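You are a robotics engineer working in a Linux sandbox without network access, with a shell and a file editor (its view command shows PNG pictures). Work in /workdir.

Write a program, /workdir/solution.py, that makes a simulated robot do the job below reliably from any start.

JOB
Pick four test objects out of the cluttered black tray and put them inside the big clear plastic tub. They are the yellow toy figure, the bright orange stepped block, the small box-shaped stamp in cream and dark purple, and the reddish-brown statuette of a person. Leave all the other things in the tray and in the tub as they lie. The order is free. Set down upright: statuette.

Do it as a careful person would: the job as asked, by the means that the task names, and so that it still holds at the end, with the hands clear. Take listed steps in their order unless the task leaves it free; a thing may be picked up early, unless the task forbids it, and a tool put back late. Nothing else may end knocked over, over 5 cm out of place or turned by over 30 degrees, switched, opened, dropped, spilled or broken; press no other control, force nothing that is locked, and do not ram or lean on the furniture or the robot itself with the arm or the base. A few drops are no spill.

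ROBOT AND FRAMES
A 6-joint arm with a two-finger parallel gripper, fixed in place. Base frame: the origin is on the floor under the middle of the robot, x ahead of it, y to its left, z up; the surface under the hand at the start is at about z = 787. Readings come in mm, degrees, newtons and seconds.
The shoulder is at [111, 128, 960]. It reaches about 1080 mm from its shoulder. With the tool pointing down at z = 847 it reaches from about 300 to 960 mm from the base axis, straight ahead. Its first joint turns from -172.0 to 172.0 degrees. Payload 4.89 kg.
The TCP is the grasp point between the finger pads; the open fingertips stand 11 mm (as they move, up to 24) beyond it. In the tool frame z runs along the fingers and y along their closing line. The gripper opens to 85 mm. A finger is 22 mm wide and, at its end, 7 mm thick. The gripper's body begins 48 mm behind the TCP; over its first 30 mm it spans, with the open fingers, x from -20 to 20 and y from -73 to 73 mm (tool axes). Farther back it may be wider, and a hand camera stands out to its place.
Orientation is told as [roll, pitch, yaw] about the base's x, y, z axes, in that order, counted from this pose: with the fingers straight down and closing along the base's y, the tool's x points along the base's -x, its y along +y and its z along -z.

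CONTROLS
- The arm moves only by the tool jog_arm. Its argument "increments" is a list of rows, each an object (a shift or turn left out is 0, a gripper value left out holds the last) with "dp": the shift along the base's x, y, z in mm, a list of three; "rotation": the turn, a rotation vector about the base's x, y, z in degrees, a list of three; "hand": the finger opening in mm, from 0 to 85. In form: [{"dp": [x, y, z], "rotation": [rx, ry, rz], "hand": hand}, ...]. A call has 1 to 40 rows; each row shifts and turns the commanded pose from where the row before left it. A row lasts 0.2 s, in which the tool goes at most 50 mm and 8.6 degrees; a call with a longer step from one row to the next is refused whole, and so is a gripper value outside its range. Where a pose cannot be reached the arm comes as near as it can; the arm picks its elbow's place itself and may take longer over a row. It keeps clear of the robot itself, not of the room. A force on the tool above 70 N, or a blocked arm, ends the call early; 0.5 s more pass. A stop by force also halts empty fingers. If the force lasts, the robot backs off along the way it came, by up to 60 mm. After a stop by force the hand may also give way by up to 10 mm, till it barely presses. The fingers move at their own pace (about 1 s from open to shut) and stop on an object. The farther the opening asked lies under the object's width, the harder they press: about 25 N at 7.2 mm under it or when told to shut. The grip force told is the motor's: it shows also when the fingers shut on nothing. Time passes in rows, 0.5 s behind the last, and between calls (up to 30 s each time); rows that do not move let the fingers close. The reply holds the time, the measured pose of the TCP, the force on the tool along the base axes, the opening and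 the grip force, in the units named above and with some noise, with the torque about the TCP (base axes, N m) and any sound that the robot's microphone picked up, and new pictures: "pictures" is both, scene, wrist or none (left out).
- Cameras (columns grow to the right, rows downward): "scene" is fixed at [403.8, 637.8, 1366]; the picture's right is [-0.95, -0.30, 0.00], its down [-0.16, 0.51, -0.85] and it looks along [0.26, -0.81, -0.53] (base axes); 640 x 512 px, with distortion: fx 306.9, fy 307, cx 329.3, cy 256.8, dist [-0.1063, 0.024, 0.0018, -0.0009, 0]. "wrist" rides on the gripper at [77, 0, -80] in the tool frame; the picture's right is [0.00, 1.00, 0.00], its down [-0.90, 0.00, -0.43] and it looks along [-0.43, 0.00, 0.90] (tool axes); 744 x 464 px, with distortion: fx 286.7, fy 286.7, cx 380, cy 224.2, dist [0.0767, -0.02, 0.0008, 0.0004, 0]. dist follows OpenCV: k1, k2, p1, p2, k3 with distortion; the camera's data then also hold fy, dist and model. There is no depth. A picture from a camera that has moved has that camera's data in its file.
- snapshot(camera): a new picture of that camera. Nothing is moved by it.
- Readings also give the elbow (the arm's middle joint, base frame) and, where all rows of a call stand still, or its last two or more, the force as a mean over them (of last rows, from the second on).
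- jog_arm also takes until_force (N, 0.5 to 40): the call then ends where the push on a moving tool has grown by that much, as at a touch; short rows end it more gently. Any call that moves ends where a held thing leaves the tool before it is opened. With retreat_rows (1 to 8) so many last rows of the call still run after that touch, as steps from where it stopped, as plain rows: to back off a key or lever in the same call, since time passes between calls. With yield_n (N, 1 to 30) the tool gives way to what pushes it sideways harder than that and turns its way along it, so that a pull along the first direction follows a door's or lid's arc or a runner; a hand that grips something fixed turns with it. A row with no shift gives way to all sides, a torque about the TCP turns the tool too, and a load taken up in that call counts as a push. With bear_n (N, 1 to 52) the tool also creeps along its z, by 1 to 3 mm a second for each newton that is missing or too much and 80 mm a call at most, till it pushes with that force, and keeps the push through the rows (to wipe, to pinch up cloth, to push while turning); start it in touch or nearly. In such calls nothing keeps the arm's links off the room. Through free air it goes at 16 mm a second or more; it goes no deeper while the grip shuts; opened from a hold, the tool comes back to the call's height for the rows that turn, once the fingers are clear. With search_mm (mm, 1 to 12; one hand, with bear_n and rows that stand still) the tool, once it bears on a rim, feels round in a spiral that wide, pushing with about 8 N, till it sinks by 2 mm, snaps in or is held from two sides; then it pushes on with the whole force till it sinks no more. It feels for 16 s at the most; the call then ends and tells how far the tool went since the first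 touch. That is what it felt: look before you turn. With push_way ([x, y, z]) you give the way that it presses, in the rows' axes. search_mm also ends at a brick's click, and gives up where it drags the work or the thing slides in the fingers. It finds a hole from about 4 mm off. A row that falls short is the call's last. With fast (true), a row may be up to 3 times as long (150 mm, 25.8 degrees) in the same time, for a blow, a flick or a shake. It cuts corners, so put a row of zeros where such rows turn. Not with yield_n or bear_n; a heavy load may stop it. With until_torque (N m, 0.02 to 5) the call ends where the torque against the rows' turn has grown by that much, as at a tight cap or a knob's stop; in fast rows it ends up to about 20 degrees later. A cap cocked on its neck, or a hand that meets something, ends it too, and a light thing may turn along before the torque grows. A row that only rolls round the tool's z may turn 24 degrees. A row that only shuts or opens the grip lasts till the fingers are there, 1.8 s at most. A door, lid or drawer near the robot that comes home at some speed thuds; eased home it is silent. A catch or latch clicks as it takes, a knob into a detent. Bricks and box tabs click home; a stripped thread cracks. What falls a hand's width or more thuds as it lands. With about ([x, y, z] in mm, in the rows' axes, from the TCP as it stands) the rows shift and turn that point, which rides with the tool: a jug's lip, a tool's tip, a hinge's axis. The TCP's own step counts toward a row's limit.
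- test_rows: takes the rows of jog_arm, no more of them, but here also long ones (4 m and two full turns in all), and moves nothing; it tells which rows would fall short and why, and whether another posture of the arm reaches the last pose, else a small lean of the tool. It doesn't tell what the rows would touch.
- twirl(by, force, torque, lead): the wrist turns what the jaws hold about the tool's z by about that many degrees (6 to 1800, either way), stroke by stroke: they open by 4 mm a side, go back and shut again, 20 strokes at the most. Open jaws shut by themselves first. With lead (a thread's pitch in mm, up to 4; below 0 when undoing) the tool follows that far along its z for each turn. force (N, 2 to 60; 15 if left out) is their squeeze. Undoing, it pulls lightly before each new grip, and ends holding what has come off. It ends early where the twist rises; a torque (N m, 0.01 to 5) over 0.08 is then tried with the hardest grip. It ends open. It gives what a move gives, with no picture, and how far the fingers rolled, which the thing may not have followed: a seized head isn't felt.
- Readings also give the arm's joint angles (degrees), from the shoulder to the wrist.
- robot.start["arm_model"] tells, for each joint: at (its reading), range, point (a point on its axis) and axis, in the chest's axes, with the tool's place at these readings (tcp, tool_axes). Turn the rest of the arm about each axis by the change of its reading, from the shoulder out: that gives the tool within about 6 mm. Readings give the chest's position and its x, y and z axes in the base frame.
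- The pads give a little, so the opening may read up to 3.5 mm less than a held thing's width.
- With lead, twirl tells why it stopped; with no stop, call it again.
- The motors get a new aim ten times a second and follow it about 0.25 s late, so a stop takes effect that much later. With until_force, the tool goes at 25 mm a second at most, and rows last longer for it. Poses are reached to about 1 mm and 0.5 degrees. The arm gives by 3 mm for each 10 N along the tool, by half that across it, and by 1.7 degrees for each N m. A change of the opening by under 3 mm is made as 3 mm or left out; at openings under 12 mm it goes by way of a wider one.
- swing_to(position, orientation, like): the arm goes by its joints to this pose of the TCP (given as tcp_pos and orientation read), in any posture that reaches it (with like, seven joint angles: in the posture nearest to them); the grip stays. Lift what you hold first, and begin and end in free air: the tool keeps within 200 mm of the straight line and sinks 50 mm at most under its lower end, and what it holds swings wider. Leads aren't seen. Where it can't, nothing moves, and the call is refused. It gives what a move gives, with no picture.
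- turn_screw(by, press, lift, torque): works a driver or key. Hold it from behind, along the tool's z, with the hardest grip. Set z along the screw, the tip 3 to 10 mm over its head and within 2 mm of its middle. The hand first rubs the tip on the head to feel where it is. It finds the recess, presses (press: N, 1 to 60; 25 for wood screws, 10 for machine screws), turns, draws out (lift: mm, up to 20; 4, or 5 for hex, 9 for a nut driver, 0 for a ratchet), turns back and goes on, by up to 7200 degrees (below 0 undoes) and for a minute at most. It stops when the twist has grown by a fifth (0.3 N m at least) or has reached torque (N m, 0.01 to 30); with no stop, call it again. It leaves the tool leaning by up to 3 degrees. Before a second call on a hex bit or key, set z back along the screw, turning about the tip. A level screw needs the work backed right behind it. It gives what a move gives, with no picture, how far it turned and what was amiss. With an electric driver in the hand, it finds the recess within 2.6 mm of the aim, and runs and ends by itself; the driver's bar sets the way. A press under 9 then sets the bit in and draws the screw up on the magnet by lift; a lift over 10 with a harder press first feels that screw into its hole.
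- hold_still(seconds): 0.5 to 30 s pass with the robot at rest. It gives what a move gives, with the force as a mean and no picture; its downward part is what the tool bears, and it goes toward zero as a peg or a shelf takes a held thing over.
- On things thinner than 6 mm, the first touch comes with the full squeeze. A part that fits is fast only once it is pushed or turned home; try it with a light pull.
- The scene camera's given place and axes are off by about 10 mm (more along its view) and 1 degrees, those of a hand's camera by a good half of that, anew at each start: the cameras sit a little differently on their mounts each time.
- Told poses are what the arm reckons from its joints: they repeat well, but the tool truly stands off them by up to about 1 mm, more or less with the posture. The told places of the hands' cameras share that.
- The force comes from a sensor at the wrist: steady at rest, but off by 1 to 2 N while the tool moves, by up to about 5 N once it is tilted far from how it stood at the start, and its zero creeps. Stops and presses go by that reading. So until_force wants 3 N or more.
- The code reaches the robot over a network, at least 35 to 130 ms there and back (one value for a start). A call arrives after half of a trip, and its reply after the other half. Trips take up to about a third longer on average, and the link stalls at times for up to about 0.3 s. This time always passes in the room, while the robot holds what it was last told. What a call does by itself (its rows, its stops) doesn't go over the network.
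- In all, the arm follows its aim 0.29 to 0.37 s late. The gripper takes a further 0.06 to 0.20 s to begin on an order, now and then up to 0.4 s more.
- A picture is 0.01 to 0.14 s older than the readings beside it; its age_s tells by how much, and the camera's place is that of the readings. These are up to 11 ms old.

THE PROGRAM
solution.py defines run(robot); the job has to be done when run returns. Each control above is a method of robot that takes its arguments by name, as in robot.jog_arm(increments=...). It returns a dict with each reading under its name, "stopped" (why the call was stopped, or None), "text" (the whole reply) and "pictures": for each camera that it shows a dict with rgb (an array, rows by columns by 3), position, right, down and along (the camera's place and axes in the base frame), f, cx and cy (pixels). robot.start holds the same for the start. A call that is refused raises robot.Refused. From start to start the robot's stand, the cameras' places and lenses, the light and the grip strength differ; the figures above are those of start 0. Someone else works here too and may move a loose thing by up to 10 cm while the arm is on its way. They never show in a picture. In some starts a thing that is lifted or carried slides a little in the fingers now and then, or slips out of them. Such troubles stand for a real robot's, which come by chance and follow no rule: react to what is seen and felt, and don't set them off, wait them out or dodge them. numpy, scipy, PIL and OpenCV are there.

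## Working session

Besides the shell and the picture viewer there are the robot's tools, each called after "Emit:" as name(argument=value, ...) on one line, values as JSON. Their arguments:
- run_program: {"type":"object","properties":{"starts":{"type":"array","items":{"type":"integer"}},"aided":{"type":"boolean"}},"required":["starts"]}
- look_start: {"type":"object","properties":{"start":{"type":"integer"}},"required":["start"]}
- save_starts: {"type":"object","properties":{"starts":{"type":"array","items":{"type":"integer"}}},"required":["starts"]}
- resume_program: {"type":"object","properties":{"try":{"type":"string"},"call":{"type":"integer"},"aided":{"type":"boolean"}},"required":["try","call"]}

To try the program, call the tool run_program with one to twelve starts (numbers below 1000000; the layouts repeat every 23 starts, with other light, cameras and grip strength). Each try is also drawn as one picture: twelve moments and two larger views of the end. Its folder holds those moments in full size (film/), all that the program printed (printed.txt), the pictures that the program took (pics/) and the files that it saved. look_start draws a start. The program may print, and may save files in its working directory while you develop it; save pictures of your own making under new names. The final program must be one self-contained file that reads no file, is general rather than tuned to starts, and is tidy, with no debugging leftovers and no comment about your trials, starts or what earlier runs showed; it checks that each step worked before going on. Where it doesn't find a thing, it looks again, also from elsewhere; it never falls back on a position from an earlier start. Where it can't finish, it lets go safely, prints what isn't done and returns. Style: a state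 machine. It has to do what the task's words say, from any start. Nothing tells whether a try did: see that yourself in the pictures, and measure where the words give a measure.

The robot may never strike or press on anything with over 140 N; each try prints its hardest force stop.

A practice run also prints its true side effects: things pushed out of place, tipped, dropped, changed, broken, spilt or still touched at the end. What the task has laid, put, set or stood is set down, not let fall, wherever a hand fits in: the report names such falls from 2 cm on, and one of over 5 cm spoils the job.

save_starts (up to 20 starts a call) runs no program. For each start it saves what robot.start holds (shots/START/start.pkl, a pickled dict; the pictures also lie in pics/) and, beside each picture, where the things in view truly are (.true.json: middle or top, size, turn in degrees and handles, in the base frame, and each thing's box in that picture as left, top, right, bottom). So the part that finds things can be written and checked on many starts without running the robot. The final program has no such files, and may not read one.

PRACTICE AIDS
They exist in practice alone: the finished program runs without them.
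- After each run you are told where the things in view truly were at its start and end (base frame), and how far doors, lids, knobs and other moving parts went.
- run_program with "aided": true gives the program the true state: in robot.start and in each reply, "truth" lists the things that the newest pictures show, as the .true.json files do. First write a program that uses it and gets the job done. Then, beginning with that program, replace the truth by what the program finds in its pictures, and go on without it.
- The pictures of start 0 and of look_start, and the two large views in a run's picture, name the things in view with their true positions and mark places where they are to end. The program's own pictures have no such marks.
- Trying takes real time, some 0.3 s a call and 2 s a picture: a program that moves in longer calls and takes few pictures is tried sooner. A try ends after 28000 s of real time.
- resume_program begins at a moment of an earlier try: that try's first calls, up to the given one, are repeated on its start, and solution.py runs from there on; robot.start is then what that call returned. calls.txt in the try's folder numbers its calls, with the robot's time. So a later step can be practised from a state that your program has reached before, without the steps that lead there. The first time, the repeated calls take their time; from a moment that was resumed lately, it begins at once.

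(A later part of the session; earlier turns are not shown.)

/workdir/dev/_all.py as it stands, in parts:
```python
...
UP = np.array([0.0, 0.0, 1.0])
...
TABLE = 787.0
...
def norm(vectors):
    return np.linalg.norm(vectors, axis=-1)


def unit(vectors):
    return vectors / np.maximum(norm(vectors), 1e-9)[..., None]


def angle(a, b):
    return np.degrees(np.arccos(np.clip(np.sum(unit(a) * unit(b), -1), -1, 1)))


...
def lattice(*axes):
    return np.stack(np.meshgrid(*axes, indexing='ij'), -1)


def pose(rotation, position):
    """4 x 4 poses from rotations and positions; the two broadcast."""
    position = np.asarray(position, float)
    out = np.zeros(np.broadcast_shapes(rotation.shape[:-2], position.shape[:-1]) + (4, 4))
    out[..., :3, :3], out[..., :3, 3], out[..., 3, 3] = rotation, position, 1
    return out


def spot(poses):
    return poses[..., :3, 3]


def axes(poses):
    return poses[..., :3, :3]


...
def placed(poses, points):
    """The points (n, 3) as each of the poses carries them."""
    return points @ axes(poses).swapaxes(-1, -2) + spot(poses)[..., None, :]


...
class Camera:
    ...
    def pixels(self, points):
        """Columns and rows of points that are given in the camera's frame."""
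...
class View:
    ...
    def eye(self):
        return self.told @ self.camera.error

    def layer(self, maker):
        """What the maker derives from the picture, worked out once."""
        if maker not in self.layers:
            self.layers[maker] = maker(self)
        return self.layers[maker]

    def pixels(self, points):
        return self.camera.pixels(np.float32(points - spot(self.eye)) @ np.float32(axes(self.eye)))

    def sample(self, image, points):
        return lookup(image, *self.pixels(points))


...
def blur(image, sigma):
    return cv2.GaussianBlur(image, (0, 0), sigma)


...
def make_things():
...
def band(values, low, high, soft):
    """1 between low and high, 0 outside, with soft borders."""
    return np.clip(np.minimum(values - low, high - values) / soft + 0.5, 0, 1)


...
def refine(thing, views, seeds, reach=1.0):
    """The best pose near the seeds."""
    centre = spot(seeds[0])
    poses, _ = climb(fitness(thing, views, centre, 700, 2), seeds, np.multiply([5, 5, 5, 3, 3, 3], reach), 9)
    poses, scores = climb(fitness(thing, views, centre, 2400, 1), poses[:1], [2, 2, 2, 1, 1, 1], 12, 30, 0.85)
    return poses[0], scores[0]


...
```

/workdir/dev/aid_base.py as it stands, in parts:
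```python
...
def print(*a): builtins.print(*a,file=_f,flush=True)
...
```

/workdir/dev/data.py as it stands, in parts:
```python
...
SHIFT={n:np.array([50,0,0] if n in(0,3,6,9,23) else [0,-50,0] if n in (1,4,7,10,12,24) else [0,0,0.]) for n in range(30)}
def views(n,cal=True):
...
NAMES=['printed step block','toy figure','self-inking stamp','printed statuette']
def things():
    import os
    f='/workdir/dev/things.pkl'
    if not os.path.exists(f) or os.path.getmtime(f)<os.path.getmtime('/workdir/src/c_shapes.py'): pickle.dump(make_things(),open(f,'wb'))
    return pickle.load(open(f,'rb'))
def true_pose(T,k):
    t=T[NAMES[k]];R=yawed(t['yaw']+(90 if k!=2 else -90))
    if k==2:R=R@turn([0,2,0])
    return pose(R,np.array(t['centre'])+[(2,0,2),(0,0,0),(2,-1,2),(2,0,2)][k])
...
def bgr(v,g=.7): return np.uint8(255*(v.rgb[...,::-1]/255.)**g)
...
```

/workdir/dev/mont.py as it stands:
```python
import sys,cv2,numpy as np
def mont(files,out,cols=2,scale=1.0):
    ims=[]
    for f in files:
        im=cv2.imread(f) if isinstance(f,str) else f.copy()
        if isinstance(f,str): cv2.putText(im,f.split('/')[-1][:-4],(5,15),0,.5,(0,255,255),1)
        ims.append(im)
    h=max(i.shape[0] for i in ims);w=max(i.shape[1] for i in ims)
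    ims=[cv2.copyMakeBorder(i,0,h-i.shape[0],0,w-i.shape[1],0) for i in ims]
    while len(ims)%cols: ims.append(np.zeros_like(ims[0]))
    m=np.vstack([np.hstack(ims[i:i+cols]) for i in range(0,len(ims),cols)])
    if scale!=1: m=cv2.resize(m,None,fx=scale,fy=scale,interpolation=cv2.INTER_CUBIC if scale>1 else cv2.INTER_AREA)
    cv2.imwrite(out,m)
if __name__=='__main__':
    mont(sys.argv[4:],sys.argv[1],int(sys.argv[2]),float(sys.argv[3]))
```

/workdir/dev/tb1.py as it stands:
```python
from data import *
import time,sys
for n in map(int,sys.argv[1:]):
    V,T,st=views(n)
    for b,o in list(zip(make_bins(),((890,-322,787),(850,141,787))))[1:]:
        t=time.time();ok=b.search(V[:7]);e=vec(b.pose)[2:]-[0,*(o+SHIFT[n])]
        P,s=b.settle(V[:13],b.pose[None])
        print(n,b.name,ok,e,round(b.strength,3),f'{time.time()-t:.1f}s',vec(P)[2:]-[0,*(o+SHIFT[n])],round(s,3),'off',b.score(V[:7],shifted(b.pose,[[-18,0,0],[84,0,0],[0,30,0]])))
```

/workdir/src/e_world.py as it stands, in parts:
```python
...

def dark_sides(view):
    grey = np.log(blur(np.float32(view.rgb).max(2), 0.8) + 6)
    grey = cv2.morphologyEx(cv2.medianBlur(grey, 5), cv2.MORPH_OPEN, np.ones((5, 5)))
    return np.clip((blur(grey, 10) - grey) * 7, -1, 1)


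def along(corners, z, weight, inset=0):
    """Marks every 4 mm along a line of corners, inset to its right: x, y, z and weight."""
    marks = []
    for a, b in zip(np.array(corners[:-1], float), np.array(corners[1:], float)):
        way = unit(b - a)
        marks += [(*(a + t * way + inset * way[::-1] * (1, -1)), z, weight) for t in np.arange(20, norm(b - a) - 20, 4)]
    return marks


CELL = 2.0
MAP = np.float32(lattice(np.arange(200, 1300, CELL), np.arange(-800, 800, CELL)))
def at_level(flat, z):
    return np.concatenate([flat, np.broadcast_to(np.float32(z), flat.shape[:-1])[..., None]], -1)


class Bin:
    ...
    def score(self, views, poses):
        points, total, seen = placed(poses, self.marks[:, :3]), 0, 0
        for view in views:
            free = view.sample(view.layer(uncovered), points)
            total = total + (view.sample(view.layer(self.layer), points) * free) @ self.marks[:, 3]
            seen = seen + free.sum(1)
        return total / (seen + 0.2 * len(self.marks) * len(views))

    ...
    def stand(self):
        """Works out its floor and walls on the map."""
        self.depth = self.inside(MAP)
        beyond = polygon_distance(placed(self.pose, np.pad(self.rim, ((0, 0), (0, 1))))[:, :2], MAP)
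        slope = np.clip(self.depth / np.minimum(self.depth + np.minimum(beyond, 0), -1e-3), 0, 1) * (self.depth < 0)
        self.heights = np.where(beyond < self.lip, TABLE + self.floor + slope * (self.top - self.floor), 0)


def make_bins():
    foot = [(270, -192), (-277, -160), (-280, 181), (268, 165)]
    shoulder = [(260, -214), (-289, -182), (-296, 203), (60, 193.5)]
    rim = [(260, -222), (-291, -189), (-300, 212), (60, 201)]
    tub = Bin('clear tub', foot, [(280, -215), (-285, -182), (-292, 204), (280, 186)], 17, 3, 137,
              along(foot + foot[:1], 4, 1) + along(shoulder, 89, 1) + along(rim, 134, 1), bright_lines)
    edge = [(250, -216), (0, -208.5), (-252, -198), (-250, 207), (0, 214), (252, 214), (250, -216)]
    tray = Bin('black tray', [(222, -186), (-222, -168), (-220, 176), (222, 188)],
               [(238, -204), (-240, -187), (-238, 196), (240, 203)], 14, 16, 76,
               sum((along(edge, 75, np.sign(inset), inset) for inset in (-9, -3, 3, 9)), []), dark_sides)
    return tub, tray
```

```bash
cd /workdir/src; python - <<'EOF'
s=open('e_world.py').read()
s=s.replace("""def along(corners""",'''def steep(view):
    """The uncovered pixels that look well down."""
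    rays = view.camera.rays(lattice(np.arange(4, view.camera.shape[0], 8), np.arange(4, view.camera.shape[1], 8))[..., ::-1])
    slant = angle(rays @ axes(view.eye).T, -UP).reshape(len(range(4, view.camera.shape[0], 8)), -1)
    return view.layer(uncovered) * cv2.resize(np.float32(band(slant, -99, 48, 10)), view.camera.shape[::-1])


def along(corners''')
s=s.replace("view.layer(uncovered), points)","view.layer(steep), points)")
s=s.replace("""    return np.clip((blur(grey, 10) - grey) * 7, -1, 1)""","""    return np.clip((blur(grey, 6) - grey) * 7, -1, 1)""")
s=s.replace("(-9, -3, 3, 9)","(-7, -2.5, 2.5, 7)")
open('e_world.py','w').write(s)
EOF
cd ../dev; export OMP_NUM_THREADS=1; (python tb1.py 0 15 1 3 4 > o1.txt 2>&1 & sleep 3; python tb1.py 9 17 7 13 19 21 > o2.txt 2>&1; wait); cat o1.txt o2.txt
python - <<'EOF'
from data import *
out=[]
for n in (0,13):
    V,T,st=views(n);G=at_level(np.float32(lattice(np.arange(560,680,.7),np.arange(-90,390,.7))),862)+SHIFT[n]
    for i in (2,3,4,5,14,16):
        im=V[i].sample(bgr(V[i],.5),G);im[int(38/.7),::8]=(0,255,0);out.append(im)
mont(out,'t.png',2)
EOF
```

```text
0 black tray True [0.47 6.92 1.37 0.  ] 0.262 2.7s [0.67 6.98 2.82 0.  ] 0.173 off [0.17 0.05 0.06]
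15 black tray True [-0.21 -9.86  0.86  0.  ] 0.269 3.8s [ -0.06 -10.19   1.15   0.  ] 0.169 off [0.2  0.1  0.04]
1 black tray True [-0.25  5.33 -0.54  0.  ] 0.258 4.1s [-0.28  5.28 -0.28  0.  ] 0.19 off [0.22 0.11 0.12]
3 black tray True [ -0.05 -16.33  -1.07   0.  ] 0.266 3.8s [ -0.16 -16.38  -0.98   0.  ] 0.168 off [0.18 0.09 0.07]
4 black tray True [ 0.23  8.29 -0.23  0.  ] 0.202 3.8s [0.15 7.9  0.25 0.  ] 0.141 off [0.15 0.04 0.06]
9 black tray True [  0.08 -15.17  -0.92   0.  ] 0.264 3.1s [  0.08 -15.17  -0.92   0.  ] 0.156 off [0.13 0.09 0.08]
17 black tray True [  0.04 -32.96  -0.96   0.  ] 0.263 4.0s [ -0.49 -33.01  -2.03   0.  ] 0.171 off [0.18 0.15 0.04]
7 black tray True [  0.32 -32.25   1.71   0.  ] 0.197 4.1s [  0.26 -32.41   1.65   0.  ] 0.136 off [0.11 0.14 0.1 ]
13 black tray True [-0.02  7.23  0.    0.  ] 0.291 3.2s [1.04 7.1  2.99 0.  ] 0.202 off [0.27 0.08 0.02]
19 black tray True [0.32 6.42 0.73 0.  ] 0.266 3.3s [0.15 6.32 0.02 0.  ] 0.176 off [0.25 0.06 0.01]
21 black tray True [ 0.    8.4  -0.04  0.  ] 0.29 2.7s [-0.05  8.44  0.27  0.  ] 0.198 off [0.27 0.08 0.04]
```

View /workdir/dev/t.png

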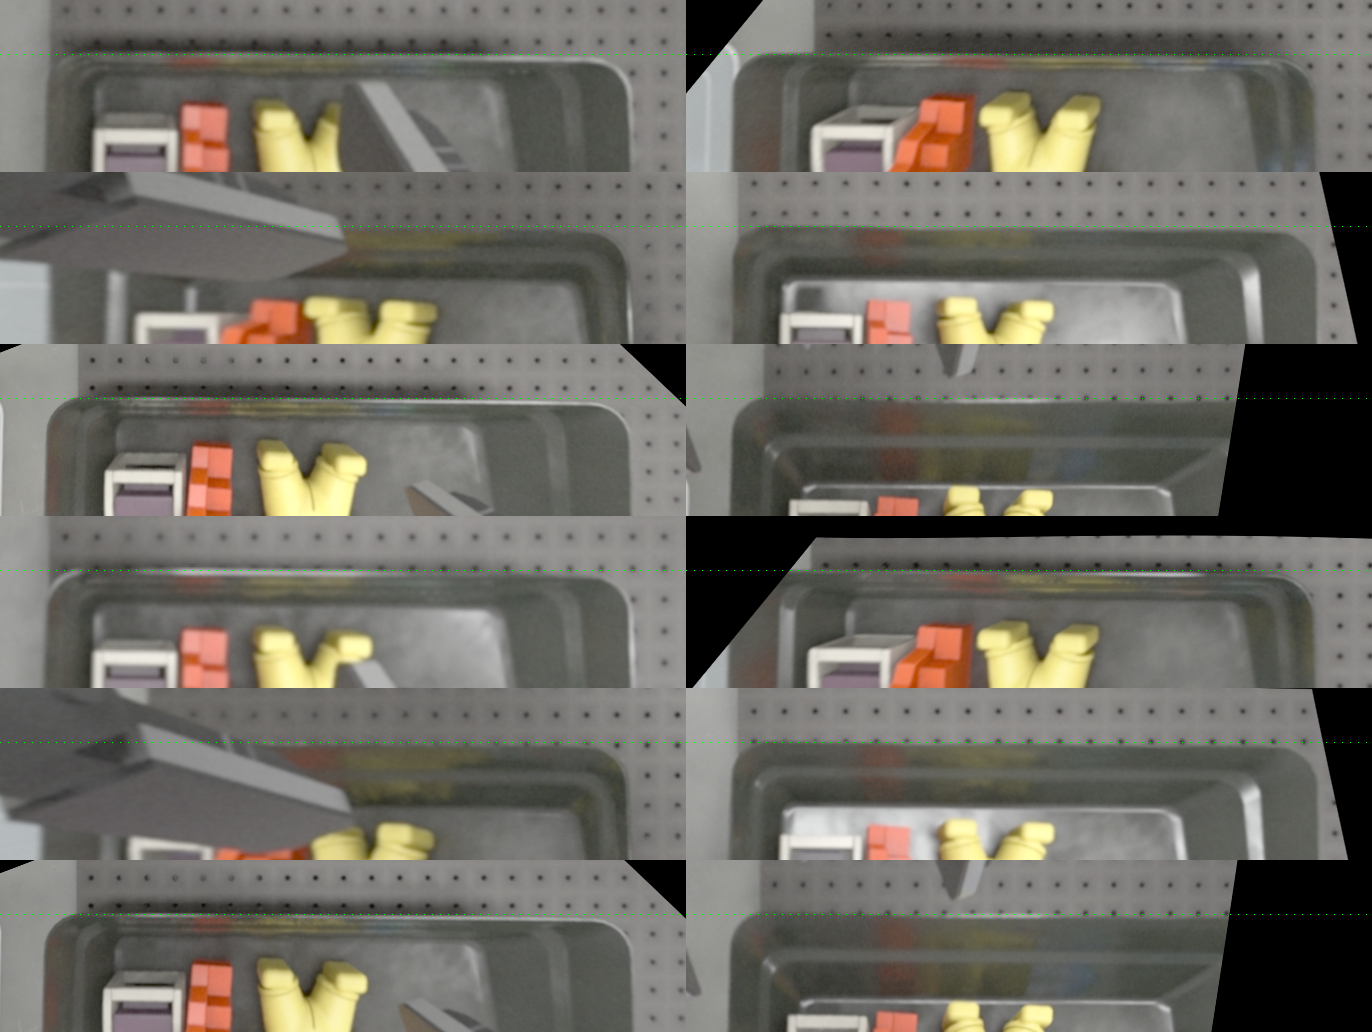

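```bash
cd /workdir/src; python - <<'EOF'
s=open('e_world.py').read()
a=s.index("def dark_sides");b=s.index("def steep")
s=s[:a]+'''def dark_edges(view):
    grey = np.log(blur(np.float32(view.rgb).max(2), 1) + 6)
    edge = band(np.hypot(cv2.Sobel(grey, -1, 1, 0), cv2.Sobel(grey, -1, 0, 1)), 0.4, 99, 0.5)
    return edge * band(cv2.erode(grey, np.ones((7, 7))), -9, np.percentile(grey, 45), 0.2)


'''+s[b:]
a=s.index("               sum((along(edge");b=s.index("    return tub, tray")
s=s[:a]+'''               along(edge, 75, 1.5) + along(edge, 75, -0.75, 8) + along(edge, 75, -0.75, -8)
               + along([(-222, -180), (-219, 170)], 18, 1), dark_edges)
'''+s[b:]
s=s.replace("(-252, -198), (-250, 207), (0, 214)","(-251.5, -198), (-249, 207), (0, 214)")
open('e_world.py','w').write(s)
EOF
cd ../dev; sed -i 's/787))))\[1:\]/787))))/' tb1.py; export OMP_NUM_THREADS=1; (python tb1.py 0 15 1 3 4 > o1.txt 2>&1 & sleep 3; python tb1.py 9 17 7 13 19 21 > o2.txt 2>&1; wait); cat o1.txt o2.txt | sort -k2,2
```

```text
0 black tray True [ 0.02 -1.04  0.06  0.  ] 0.205 3.6s [ 0.04 -1.02  0.09  0.  ] 0.163 off [0.13 0.05 0.12]
1 black tray True [ 0.2  -1.84 -0.33  0.  ] 0.236 4.3s [ 0.2  -1.84 -0.33  0.  ] 0.183 off [0.13 0.09 0.11]
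13 black tray True [-0.04  1.11 -0.05  0.  ] 0.221 4.4s [-0.03  1.06  0.05  0.  ] 0.173 off [0.12 0.05 0.12]
15 black tray True [-0.01 -0.13  1.13  0.  ] 0.21 4.4s [-0.01 -0.13  1.13  0.  ] 0.158 off [0.09 0.05 0.12]
17 black tray True [-0.18 -2.01 -1.29  0.  ] 0.224 3.4s [-0.13 -2.04 -0.96  0.  ] 0.172 off [0.1  0.05 0.12]
19 black tray True [-0.1  -1.19 -0.34  0.  ] 0.227 2.7s [-0.1  -1.24  0.75  0.  ] 0.17 off [0.1  0.05 0.13]
21 black tray True [-0.   -0.19 -0.33  0.  ] 0.232 3.1s [-0.01 -0.19 -0.32  0.  ] 0.18 off [0.12 0.06 0.12]
3 black tray True [-0.25 -2.43 -1.19  0.  ] 0.216 2.6s [-0.03 -2.26 -0.84  0.  ] 0.17 off [0.12 0.05 0.13]
4 black tray True [ 0.02  0.73 -1.09  0.  ] 0.211 2.7s [ 0.1   0.62 -0.65  0.  ] 0.16 off [0.1  0.06 0.11]
7 black tray True [ 0.29 -1.46  1.81  0.  ] 0.238 2.9s [ 0.27 -1.45  1.75  0.  ] 0.181 off [0.11 0.07 0.12]
9 black tray True [-0.22 -2.37 -1.68  0.  ] 0.2 3.5s [-0.14 -2.32 -1.68  0.  ] 0.151 off [0.11 0.06 0.11]
0 clear tub True [0.02 0.65 1.37 0.  ] 0.267 5.1s [-0.01  0.83  0.94  0.  ] 0.337 off [0.15 0.07 0.12]
1 clear tub True [ 0.08 -1.2   0.38  0.  ] 0.286 5.2s [-0.02 -1.22  0.19  0.  ] 0.353 off [0.17 0.07 0.11]
13 clear tub True [0.07 0.93 0.44 0.  ] 0.291 5.0s [0.03 0.91 0.43 0.  ] 0.359 off [0.17 0.08 0.11]
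15 clear tub True [0.04 0.01 1.4  0.  ] 0.341 4.5s [ 0.01 -0.13  1.48  0.  ] 0.402 off [0.17 0.05 0.16]
17 clear tub True [ 0.09 -0.41 -0.51  0.  ] 0.317 4.3s [ 0.02 -0.54 -0.44  0.  ] 0.385 off [0.16 0.04 0.16]
19 clear tub True [ 0.06 -1.7   1.41  0.  ] 0.316 4.9s [ 0.   -1.73  1.4   0.  ] 0.361 off [0.17 0.07 0.13]
21 clear tub True [0.09 1.42 0.   0.  ] 0.302 4.7s [0.08 1.43 0.15 0.  ] 0.374 off [0.16 0.05 0.13]
3 clear tub True [ 0.11  0.12 -0.06  0.  ] 0.272 4.0s [ 0.08  0.13 -0.1   0.  ] 0.369 off [0.13 0.04 0.13]
4 clear tub True [ 0.18  0.84 -0.44  0.  ] 0.332 3.0s [ 0.03  0.67 -0.31  0.  ] 0.386 off [0.2  0.11 0.13]
7 clear tub True [ 0.22 -0.33  1.67  0.  ] 0.306 3.4s [ 0.1  -0.59  1.69  0.  ] 0.368 off [0.18 0.08 0.12]
9 clear tub True [ 0.1  -0.62 -0.29  0.  ] 0.283 5.4s [-0.01 -0.55 -0.57  0.  ] 0.352 off [0.13 0.04 0.13]
```

```bash
cd /workdir/src; cat >> e_world.py <<'EOF'


def tones(view):
    return np.dstack([np.sqrt(blur(np.float32(view.rgb), 1) + 8), view.layer(uncovered)])


def relief(views, flat, levels):
    """Heights at which three views show the same edge or pattern over the cells; 0 where they don't."""
    def mean(image):
        return cv2.blur(image, (5, 5))

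    volume = np.zeros(flat.shape[:2] + (len(levels),), np.float32)
    for k, z in enumerate(levels):
        patches = []
        for view in views:
            sample = view.sample(view.layer(tones), at_level(flat, z))
            tone, middle = np.ascontiguousarray(sample[..., :3]), mean(sample)
            power = mean((tone * tone).sum(2)) - (middle[..., :3] ** 2).sum(2)
            patches.append((tone, middle[..., :3], (middle[..., 3] > 0.99) / np.sqrt(power + 0.06), unit(middle[..., :3])))
        alike = {(i, j): (mean((a[0] * b[0]).sum(2)) - (a[1] * b[1]).sum(2)) * a[2] * b[2] - 12 * ((a[3] - b[3]) ** 2).sum(2)
                 for (i, a), (j, b) in itertools.combinations(enumerate(patches), 2)}
        volume[..., k] = np.max([np.min([alike[i, j], alike[i, h], alike[j, h]], 0)
                                 for i, j, h in itertools.combinations(range(len(views)), 3)], 0)
    best, heights = volume.max(2), levels[volume.argmax(2)]
    rival = np.where(np.abs(levels - heights[..., None]) > 9, volume, 0).max(2)
    good = (best > 0.72) & (best > rival + 0.1)
    beaten = np.zeros(good.sum())
    for view in views:
        columns, rows = view.pixels(at_level(flat[good], heights[good]))
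        pixel = np.int32(rows.clip(0, 998) / 3) * 333 + np.int32(columns.clip(0, 998) / 3)
        winner = np.zeros(333 * 333)
        np.maximum.at(winner, pixel, best[good])
        beaten += best[good] < winner[pixel] - 0.06
    good[good] = beaten < 2
    heights = np.where(good, heights, 0)
    padded = np.lib.stride_tricks.sliding_window_view(np.pad(heights, 2), (5, 5))
    return heights * ((np.abs(padded - heights[..., None, None]) < 7).sum((2, 3)) >= 8)


def ground_seen(views, flat, ground, levels):
    """For each cell and level, whether the views see the bare ground through it. The ground's look is
    the commonest one at the given points; glare and thin lines pass for ground too."""
    points = at_level(flat[:, :, None].repeat(len(levels), 2), levels)
    bare, seen = 0, 0
    for view in views:
        image = cv2.medianBlur(view.layer(balanced), 5)
        colours = view.sample(image, ground)[view.sample(view.layer(uncovered), ground) > 0.99]
        colours = colours[np.ptp(colours, axis=1) < 0.18 * colours.max(1)]
        if len(colours) > 50:
            usual = np.median(colours, 0)
            ratio = (image + 6) / (usual + 6)
            like = (ratio.mean(2) > 0.8) & (np.ptp(ratio, axis=2) < 0.11 * ratio.max(2))
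            like = cv2.morphologyEx(np.float32(like), cv2.MORPH_CLOSE, np.ones((3, 3)))
            bare = bare + view.sample(like * view.layer(uncovered), points)
            seen = seen + view.sample(view.layer(uncovered), points)
    return bare > np.clip(0.3 * seen, 0.5, 1.7)
EOF
cd ../dev; cat >> data.py <<'EOF'
def hm(H,flat,lo=787,hi=920,s=4):
    im=cv2.applyColorMap(np.uint8(np.clip((H-lo)/(hi-lo),0,1)*235+20),cv2.COLORMAP_TURBO);im[H<1]=0
    im=cv2.resize(im,None,fx=s,fy=s,interpolation=0)
    for i,x in enumerate(flat[:,0,0]):
        if round(x)%50==0:
            cv2.putText(im,str(int(x)),(0,i*s+4),0,.4,(255,255,255),1)
            for j,y in enumerate(flat[0,:,1]):
                if round(y)%50==0: cv2.circle(im,(j*s,i*s),1,(255,255,255),-1);cv2.putText(im,str(int(y)),(j*s-10,10),0,.4,(255,255,255),1)
    return im
def region(x0,x1,y0,y1): return MAP[int((x0-200)/2):int((x1-200)/2),int((y0+800)/2):int((y1+800)/2)]
EOF
python - <<'EOF'
from data import *
import time
out=[]
for n in (15,13):
    V,T,st=views(n)
    for k in (0,1,3):
        c=T[NAMES[k]]['centre'];flat=region(c[0]-120,c[0]+120,c[1]-120,c[1]+120);vs=[v for v in V if v.tag==NAMES[k]]
        t=time.time();H=relief(vs,flat,np.arange(785,925,2.5));print(time.time()-t)
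        out.append(hm(H,flat))
        if n==13: out.insert(len(out)-4 if 0 else k if k<2 else 2,cv2.resize(vs[3].sample(bgr(vs[3]),at_level(flat,825)),None,fx=4,fy=4))
mont(out,'t.png',3)
out=[]
for n in (15,9):
    V,T,st=views(n);tub,tray=make_bins();tub.pose=pose(np.eye(3),(890,-322,787)+SHIFT[n]);tub.stand()
    flat=region(570,1250,-560,-100);ground=at_level(MAP[tub.depth>30][::15],790);lv=np.arange(791,925,4.)
    t=time.time();B=ground_seen([V[1]]+V[6:13],flat,ground,lv);print(time.time()-t)
    H=np.where(~B,lv,0).max(2);out.append(hm(H,flat,s=2))
    t=time.time();out.append(hm(relief(V[7:13],flat,np.arange(785,925,3.)),flat,s=2));print(time.time()-t)
mont(out,'t2.png',4)
EOF
```

```text
0.9885365962982178
0.9729483127593994
1.1143341064453125
1.0560266971588135
1.039116382598877
0.9876353740692139
3.2526283264160156
10.19128680229187
2.893538475036621
9.117790222167969
```

View /workdir/dev/t.png

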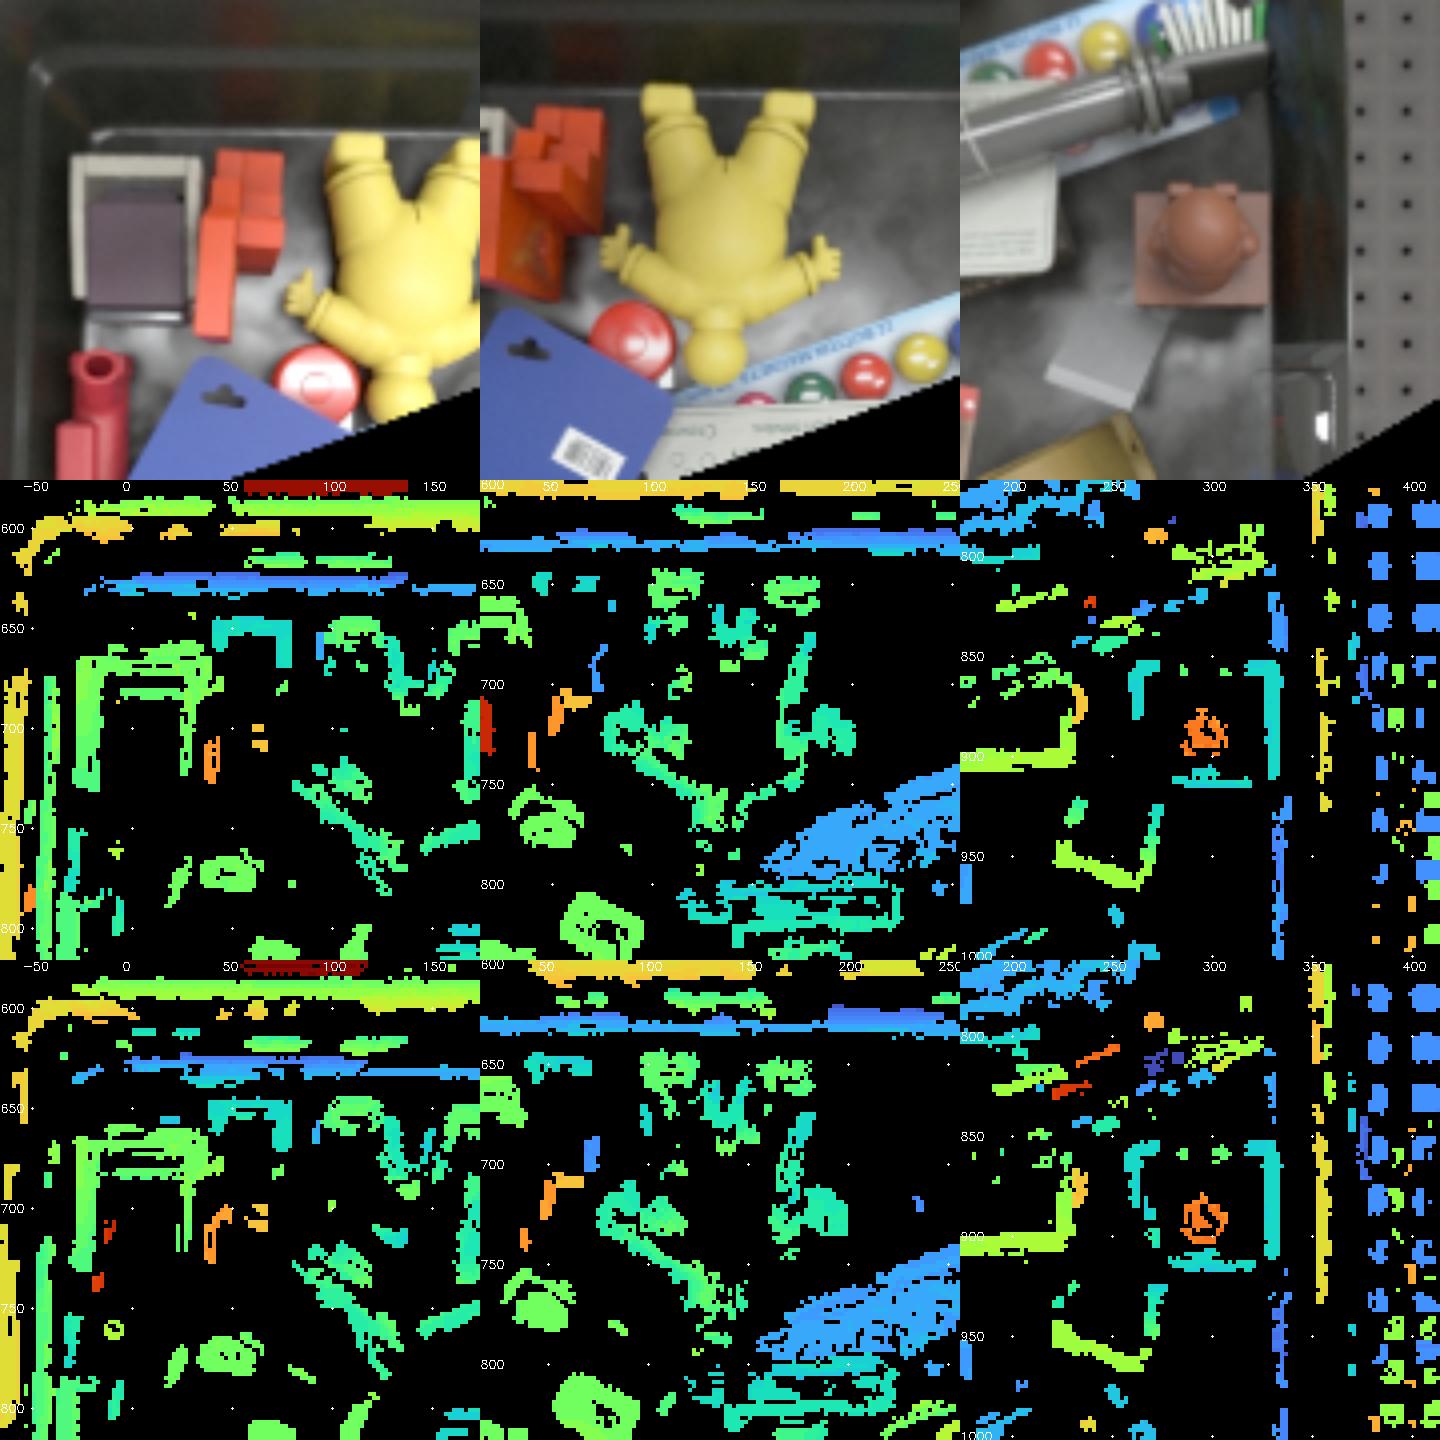

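View /workdir/dev/t2.png

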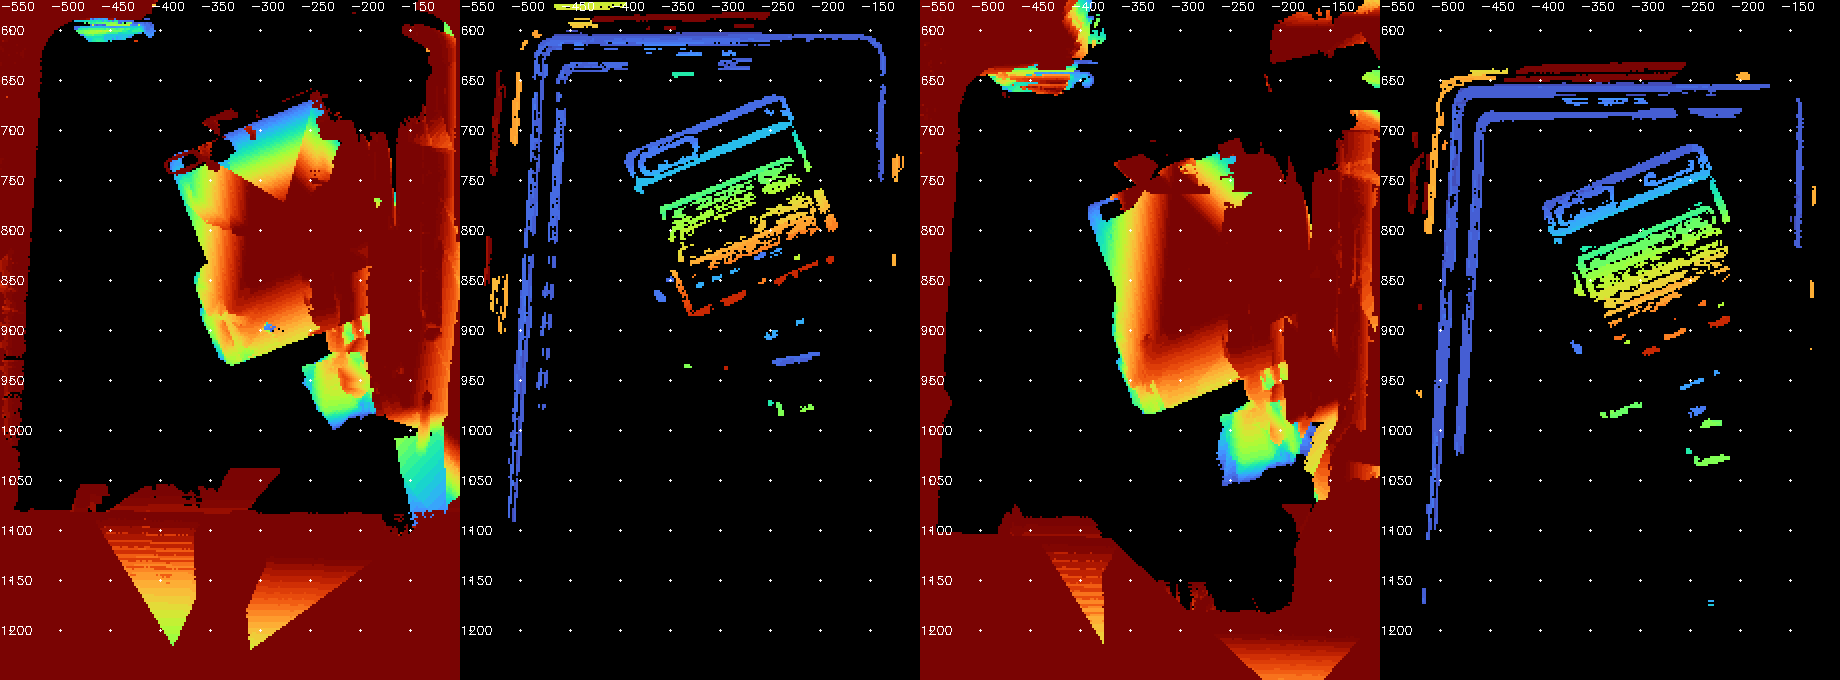

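```bash
cd /workdir/src; python - <<'EOF'
s=open('e_world.py').read()
a=s.index("def tones(view)")
s=s[:a]+'''def clear_of(view, things):
    """The pixels that show neither the gripper nor one of these things."""
    free = view.layer(uncovered).copy()
    for thing in things:
        points = placed(thing.pose, thing.points[:800])
        radii = 1.5 + 4.2 * view.camera.matrix[0, 0] / norm(points - spot(view.eye))
        for column, row, radius in zip(*view.pixels(points), radii):
            cv2.circle(free, (round(column), round(row)), round(radius), 0, -1)
    return free


def relief(views, things, flat):
    """Heights over the cells at which three views show the same pattern or colour; 0 where they don't."""
    def mean(image):
        return cv2.blur(image, (5, 5))

    levels = np.arange(TABLE, TABLE + 130, 3)
    images = [np.dstack([np.sqrt(blur(view.layer(balanced), 0.7) + 8), clear_of(view, things)]) for view in views]
    pattern, colour = np.zeros((2,) + flat.shape[:2] + levels.shape, np.float32)
    trios = list(itertools.combinations(range(len(views)), 3))
    for k, z in enumerate(levels):
        samples = [view.sample(image, at_level(flat, z)) for view, image in zip(views, images)]
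        tones, means = [np.ascontiguousarray(sample[..., :3]) for sample in samples], [mean(sample) for sample in samples]
        tints = [unit(tone) for tone in tones]

        def together(i, j):
            return (mean(np.einsum('xyc,xyc->xy', tones[i], tones[j]))
                    - np.einsum('xyc,xyc->xy', means[i][..., :3], means[j][..., :3]))

        gains = [(means[i][..., 3] > 0.99) / np.sqrt(together(i, i) + 0.06) for i in range(len(views))]
        vivid = [(tint.sum(2) < 1.724) & (tone.sum(2) > 18) & (sample[..., 3] > 0.99)
                 for tint, tone, sample in zip(tints, tones, samples)]
        alike, same = {}, {}
        for i, j in itertools.combinations(range(len(views)), 2):
            apart = 2 - 2 * np.einsum('xyc,xyc->xy', tints[i], tints[j])
            alike[i, j] = together(i, j) * gains[i] * gains[j] - 6 * mean(apart)
            same[i, j] = vivid[i] & vivid[j] & (apart < 0.006)
        for i, j, h in trios:
            pattern[..., k] = np.maximum(pattern[..., k], np.min([alike[i, j], alike[i, h], alike[j, h]], 0))
            colour[..., k] += same[i, j] & same[i, h] & same[j, h]
    best, heights = pattern.max(2), levels[pattern.argmax(2)]
    rival = np.where(np.abs(levels - heights[..., None]) > 9, pattern, 0).max(2)
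    sharp = (best > 0.72) & (best > rival + 0.1)
    plain = (colour ** 2 @ levels) / np.maximum((colour ** 2).sum(2), 1) * (colour.sum(2) >= 3)
    heights = np.where(sharp, heights, plain)
    around = np.lib.stride_tricks.sliding_window_view(np.pad(heights, 2), (5, 5))
    return heights * ((np.abs(around - heights[..., None, None]) < 7).sum((2, 3)) >= 10)


def hull(views, things, flat, floor):
    """Heights up to which something may stand over the cells, from where the views see the bare floor.
    The floor has the commonest look at the given points; glare and thin lines pass for floor too."""
    levels = floor[0, 2] + np.arange(2, 125, 5)
    bare, seen = np.zeros((2,) + flat.shape[:2] + levels.shape, np.float32)
    for view in views:
        image, free = cv2.medianBlur(view.layer(balanced), 5), clear_of(view, things)
        colours = view.sample(image, floor)[view.sample(free, floor) > 0.99]
        colours = colours[np.ptp(colours, axis=1) < 0.18 * colours.max(1)]
        if len(colours) > 50:
            ratio = (image + 6) / (np.median(colours, 0) + 6)
            brightness = ratio.mean(2)
            like = (brightness > 0.8) & (np.ptp(ratio, axis=2) < (0.06 + 0.08 * band(brightness, 1.3, 99, 0.3)) * brightness)
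            like = cv2.morphologyEx(np.float32(like), cv2.MORPH_CLOSE, np.ones((3, 3)))
            both = np.dstack([like * free, free])
            for k, z in enumerate(levels):
                sample = view.sample(both, at_level(flat, z))
                bare[..., k] += sample[..., 0]
                seen[..., k] += sample[..., 1]
    heights = np.where(bare > np.clip(0.3 * seen, 0.5, 1.7), 0, levels + 3).max(2)
    open_floor = bare[..., 0] > np.maximum(0.65 * seen[..., 0], 1.7)
    return cv2.morphologyEx(np.float32(heights * ~open_floor), cv2.MORPH_OPEN, np.ones((3, 3)))


def cells(points):
    index = np.rint((points[..., :2] - MAP[0, 0]) / CELL).astype(int)
    return index[..., 0].clip(0, MAP.shape[0] - 1), index[..., 1].clip(0, MAP.shape[1] - 1)


def window(points, margin):
    """The part of the map round these points."""
    points = np.reshape(points, (-1, np.shape(points)[-1]))[:, :2]
    low, high = cells(points.min(0) - margin), cells(points.max(0) + margin)
    return slice(low[0], high[0] + 1), slice(low[1], high[1] + 1)


def disc(radius):
    return cv2.getStructuringElement(cv2.MORPH_ELLIPSE, (2 * round(radius / CELL) + 1,) * 2)


def tops(points):
    """The points as heights on the map."""
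    heights = np.zeros(MAP.shape[:2], np.float32)
    np.maximum.at(heights, cells(points), points[:, 2])
    return heights


class Space:
    """How far a point is, sideways, from anything that reaches up to its height; negative inside."""

    def __init__(self, heights, part):
        heights, self.corner = heights[part], np.r_[MAP[part][0, 0], TABLE - 4]
        levels = np.arange(TABLE - 4, max(heights.max(), TABLE) + 6, CELL)
        self.values = np.zeros(heights.shape + levels.shape, np.int8)
        for k, z in enumerate(levels):
            taken = np.uint8(heights > z - 2)
            outside, inside = (CELL * cv2.distanceTransform(mask, cv2.DIST_L2, 5).clip(0, 30) for mask in (1 - taken, taken))
            self.values[..., k] = np.where(taken, -np.minimum(inside - 1, heights - z + 3), outside - 1)

    def __call__(self, points):
        index = np.moveaxis(np.rint((points - self.corner) / CELL).astype(np.int32), -1, 0)
        return self.values.take(np.ravel_multi_index(index, self.values.shape, mode='clip'))


class World:
    """Heights of all that the hand has to keep off."""

    def __init__(self):
        self.tub, self.tray = make_bins()
        self.things = make_things()
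        self.clutter, self.contents, self.felt = np.zeros((3,) + MAP.shape[:2], np.float32)

    def placed_things(self, but=None):
        return [thing for thing in self.things if thing.pose is not None and thing is not but]

    def ground(self):
        return np.maximum(np.maximum(self.tub.heights, self.tray.heights), TABLE)

    def firm(self, but=None):
        """The walls, the known things and what the fingers have felt."""
        return np.max([self.ground(), self.felt]
                      + [tops(placed(thing.pose, thing.skin)) for thing in self.placed_things(but)], 0)

    def loose(self):
        """The other things, as far as the pictures tell."""
        return np.maximum(self.clutter, self.contents)

    def ceiling(self, but=None):
        """The height above which things may be carried."""
        heights = np.maximum(np.maximum(self.firm(but), self.loose()), TABLE + 15)
        return cv2.dilate(np.float32(heights), disc(14)) + 24

    def sense_clutter(self, views, middle):
        part = window(middle, 120)
        by_walls = cv2.dilate(np.uint8(((self.tub.heights > 0) & (self.tub.depth < 4))
                                       | ((self.tray.heights > 0) & (self.tray.depth < 0))), disc(4))
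        heights = relief(views, self.placed_things(), MAP[part]) * (1 - by_walls[part])
        self.clutter[part] = heights * (heights > self.ground()[part] + 6)

    def sense_contents(self, views):
        inside = self.tub.depth > 3
        part = window(MAP[inside], 0)
        floor = at_level(MAP[self.tub.depth > 30][::15], TABLE + self.tub.floor)
        self.contents[:] = self.clutter[inside] = 0
        self.contents[part] = hull(views, self.placed_things(), MAP[part], floor) * inside[part]
        self.contents = cv2.morphologyEx(self.contents, cv2.MORPH_CLOSE, disc(14))
'''
open('e_world.py','w').write(s)
EOF
cd ../dev; python - <<'EOF'
from data import *
import time,_all
_all.make_things=things
out=[];o2=[]
for n in (15,9,13):
    V,T,st=views(n);W=World();W.tub.pose=pose(np.eye(3),(890,-322,787)+SHIFT[n]);W.tray.pose=pose(np.eye(3),(850,141,787)+SHIFT[n]);W.tub.stand();W.tray.stand()
    for k,th in enumerate(W.things): th.pose=refine(th,[v for v in V if v.tag==NAMES[k]],true_pose(T,k)[None])[0]
    t=time.time();W.sense_contents([V[1]]+V[6:13]);print('hull',time.time()-t)
    for k in (2,1,0,3):
        t=time.time();W.sense_clutter([v for v in V if v.tag==NAMES[k]],spot(W.things[k].pose))
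    print(time.time()-t)
    p=window(np.array([[570,-560],[1200,400]]),0);out.append(hm(np.maximum(W.firm(),W.loose())[p],MAP[p],s=3))
    if n!=13: o2.append(out[-1])
mont(o2,'t.png',1)
EOF
```

```text
hull 1.9961233139038086
0.7020673751831055
hull 1.2178866863250732
0.7386741638183594
hull 1.168555498123169
0.9930219650268555
```

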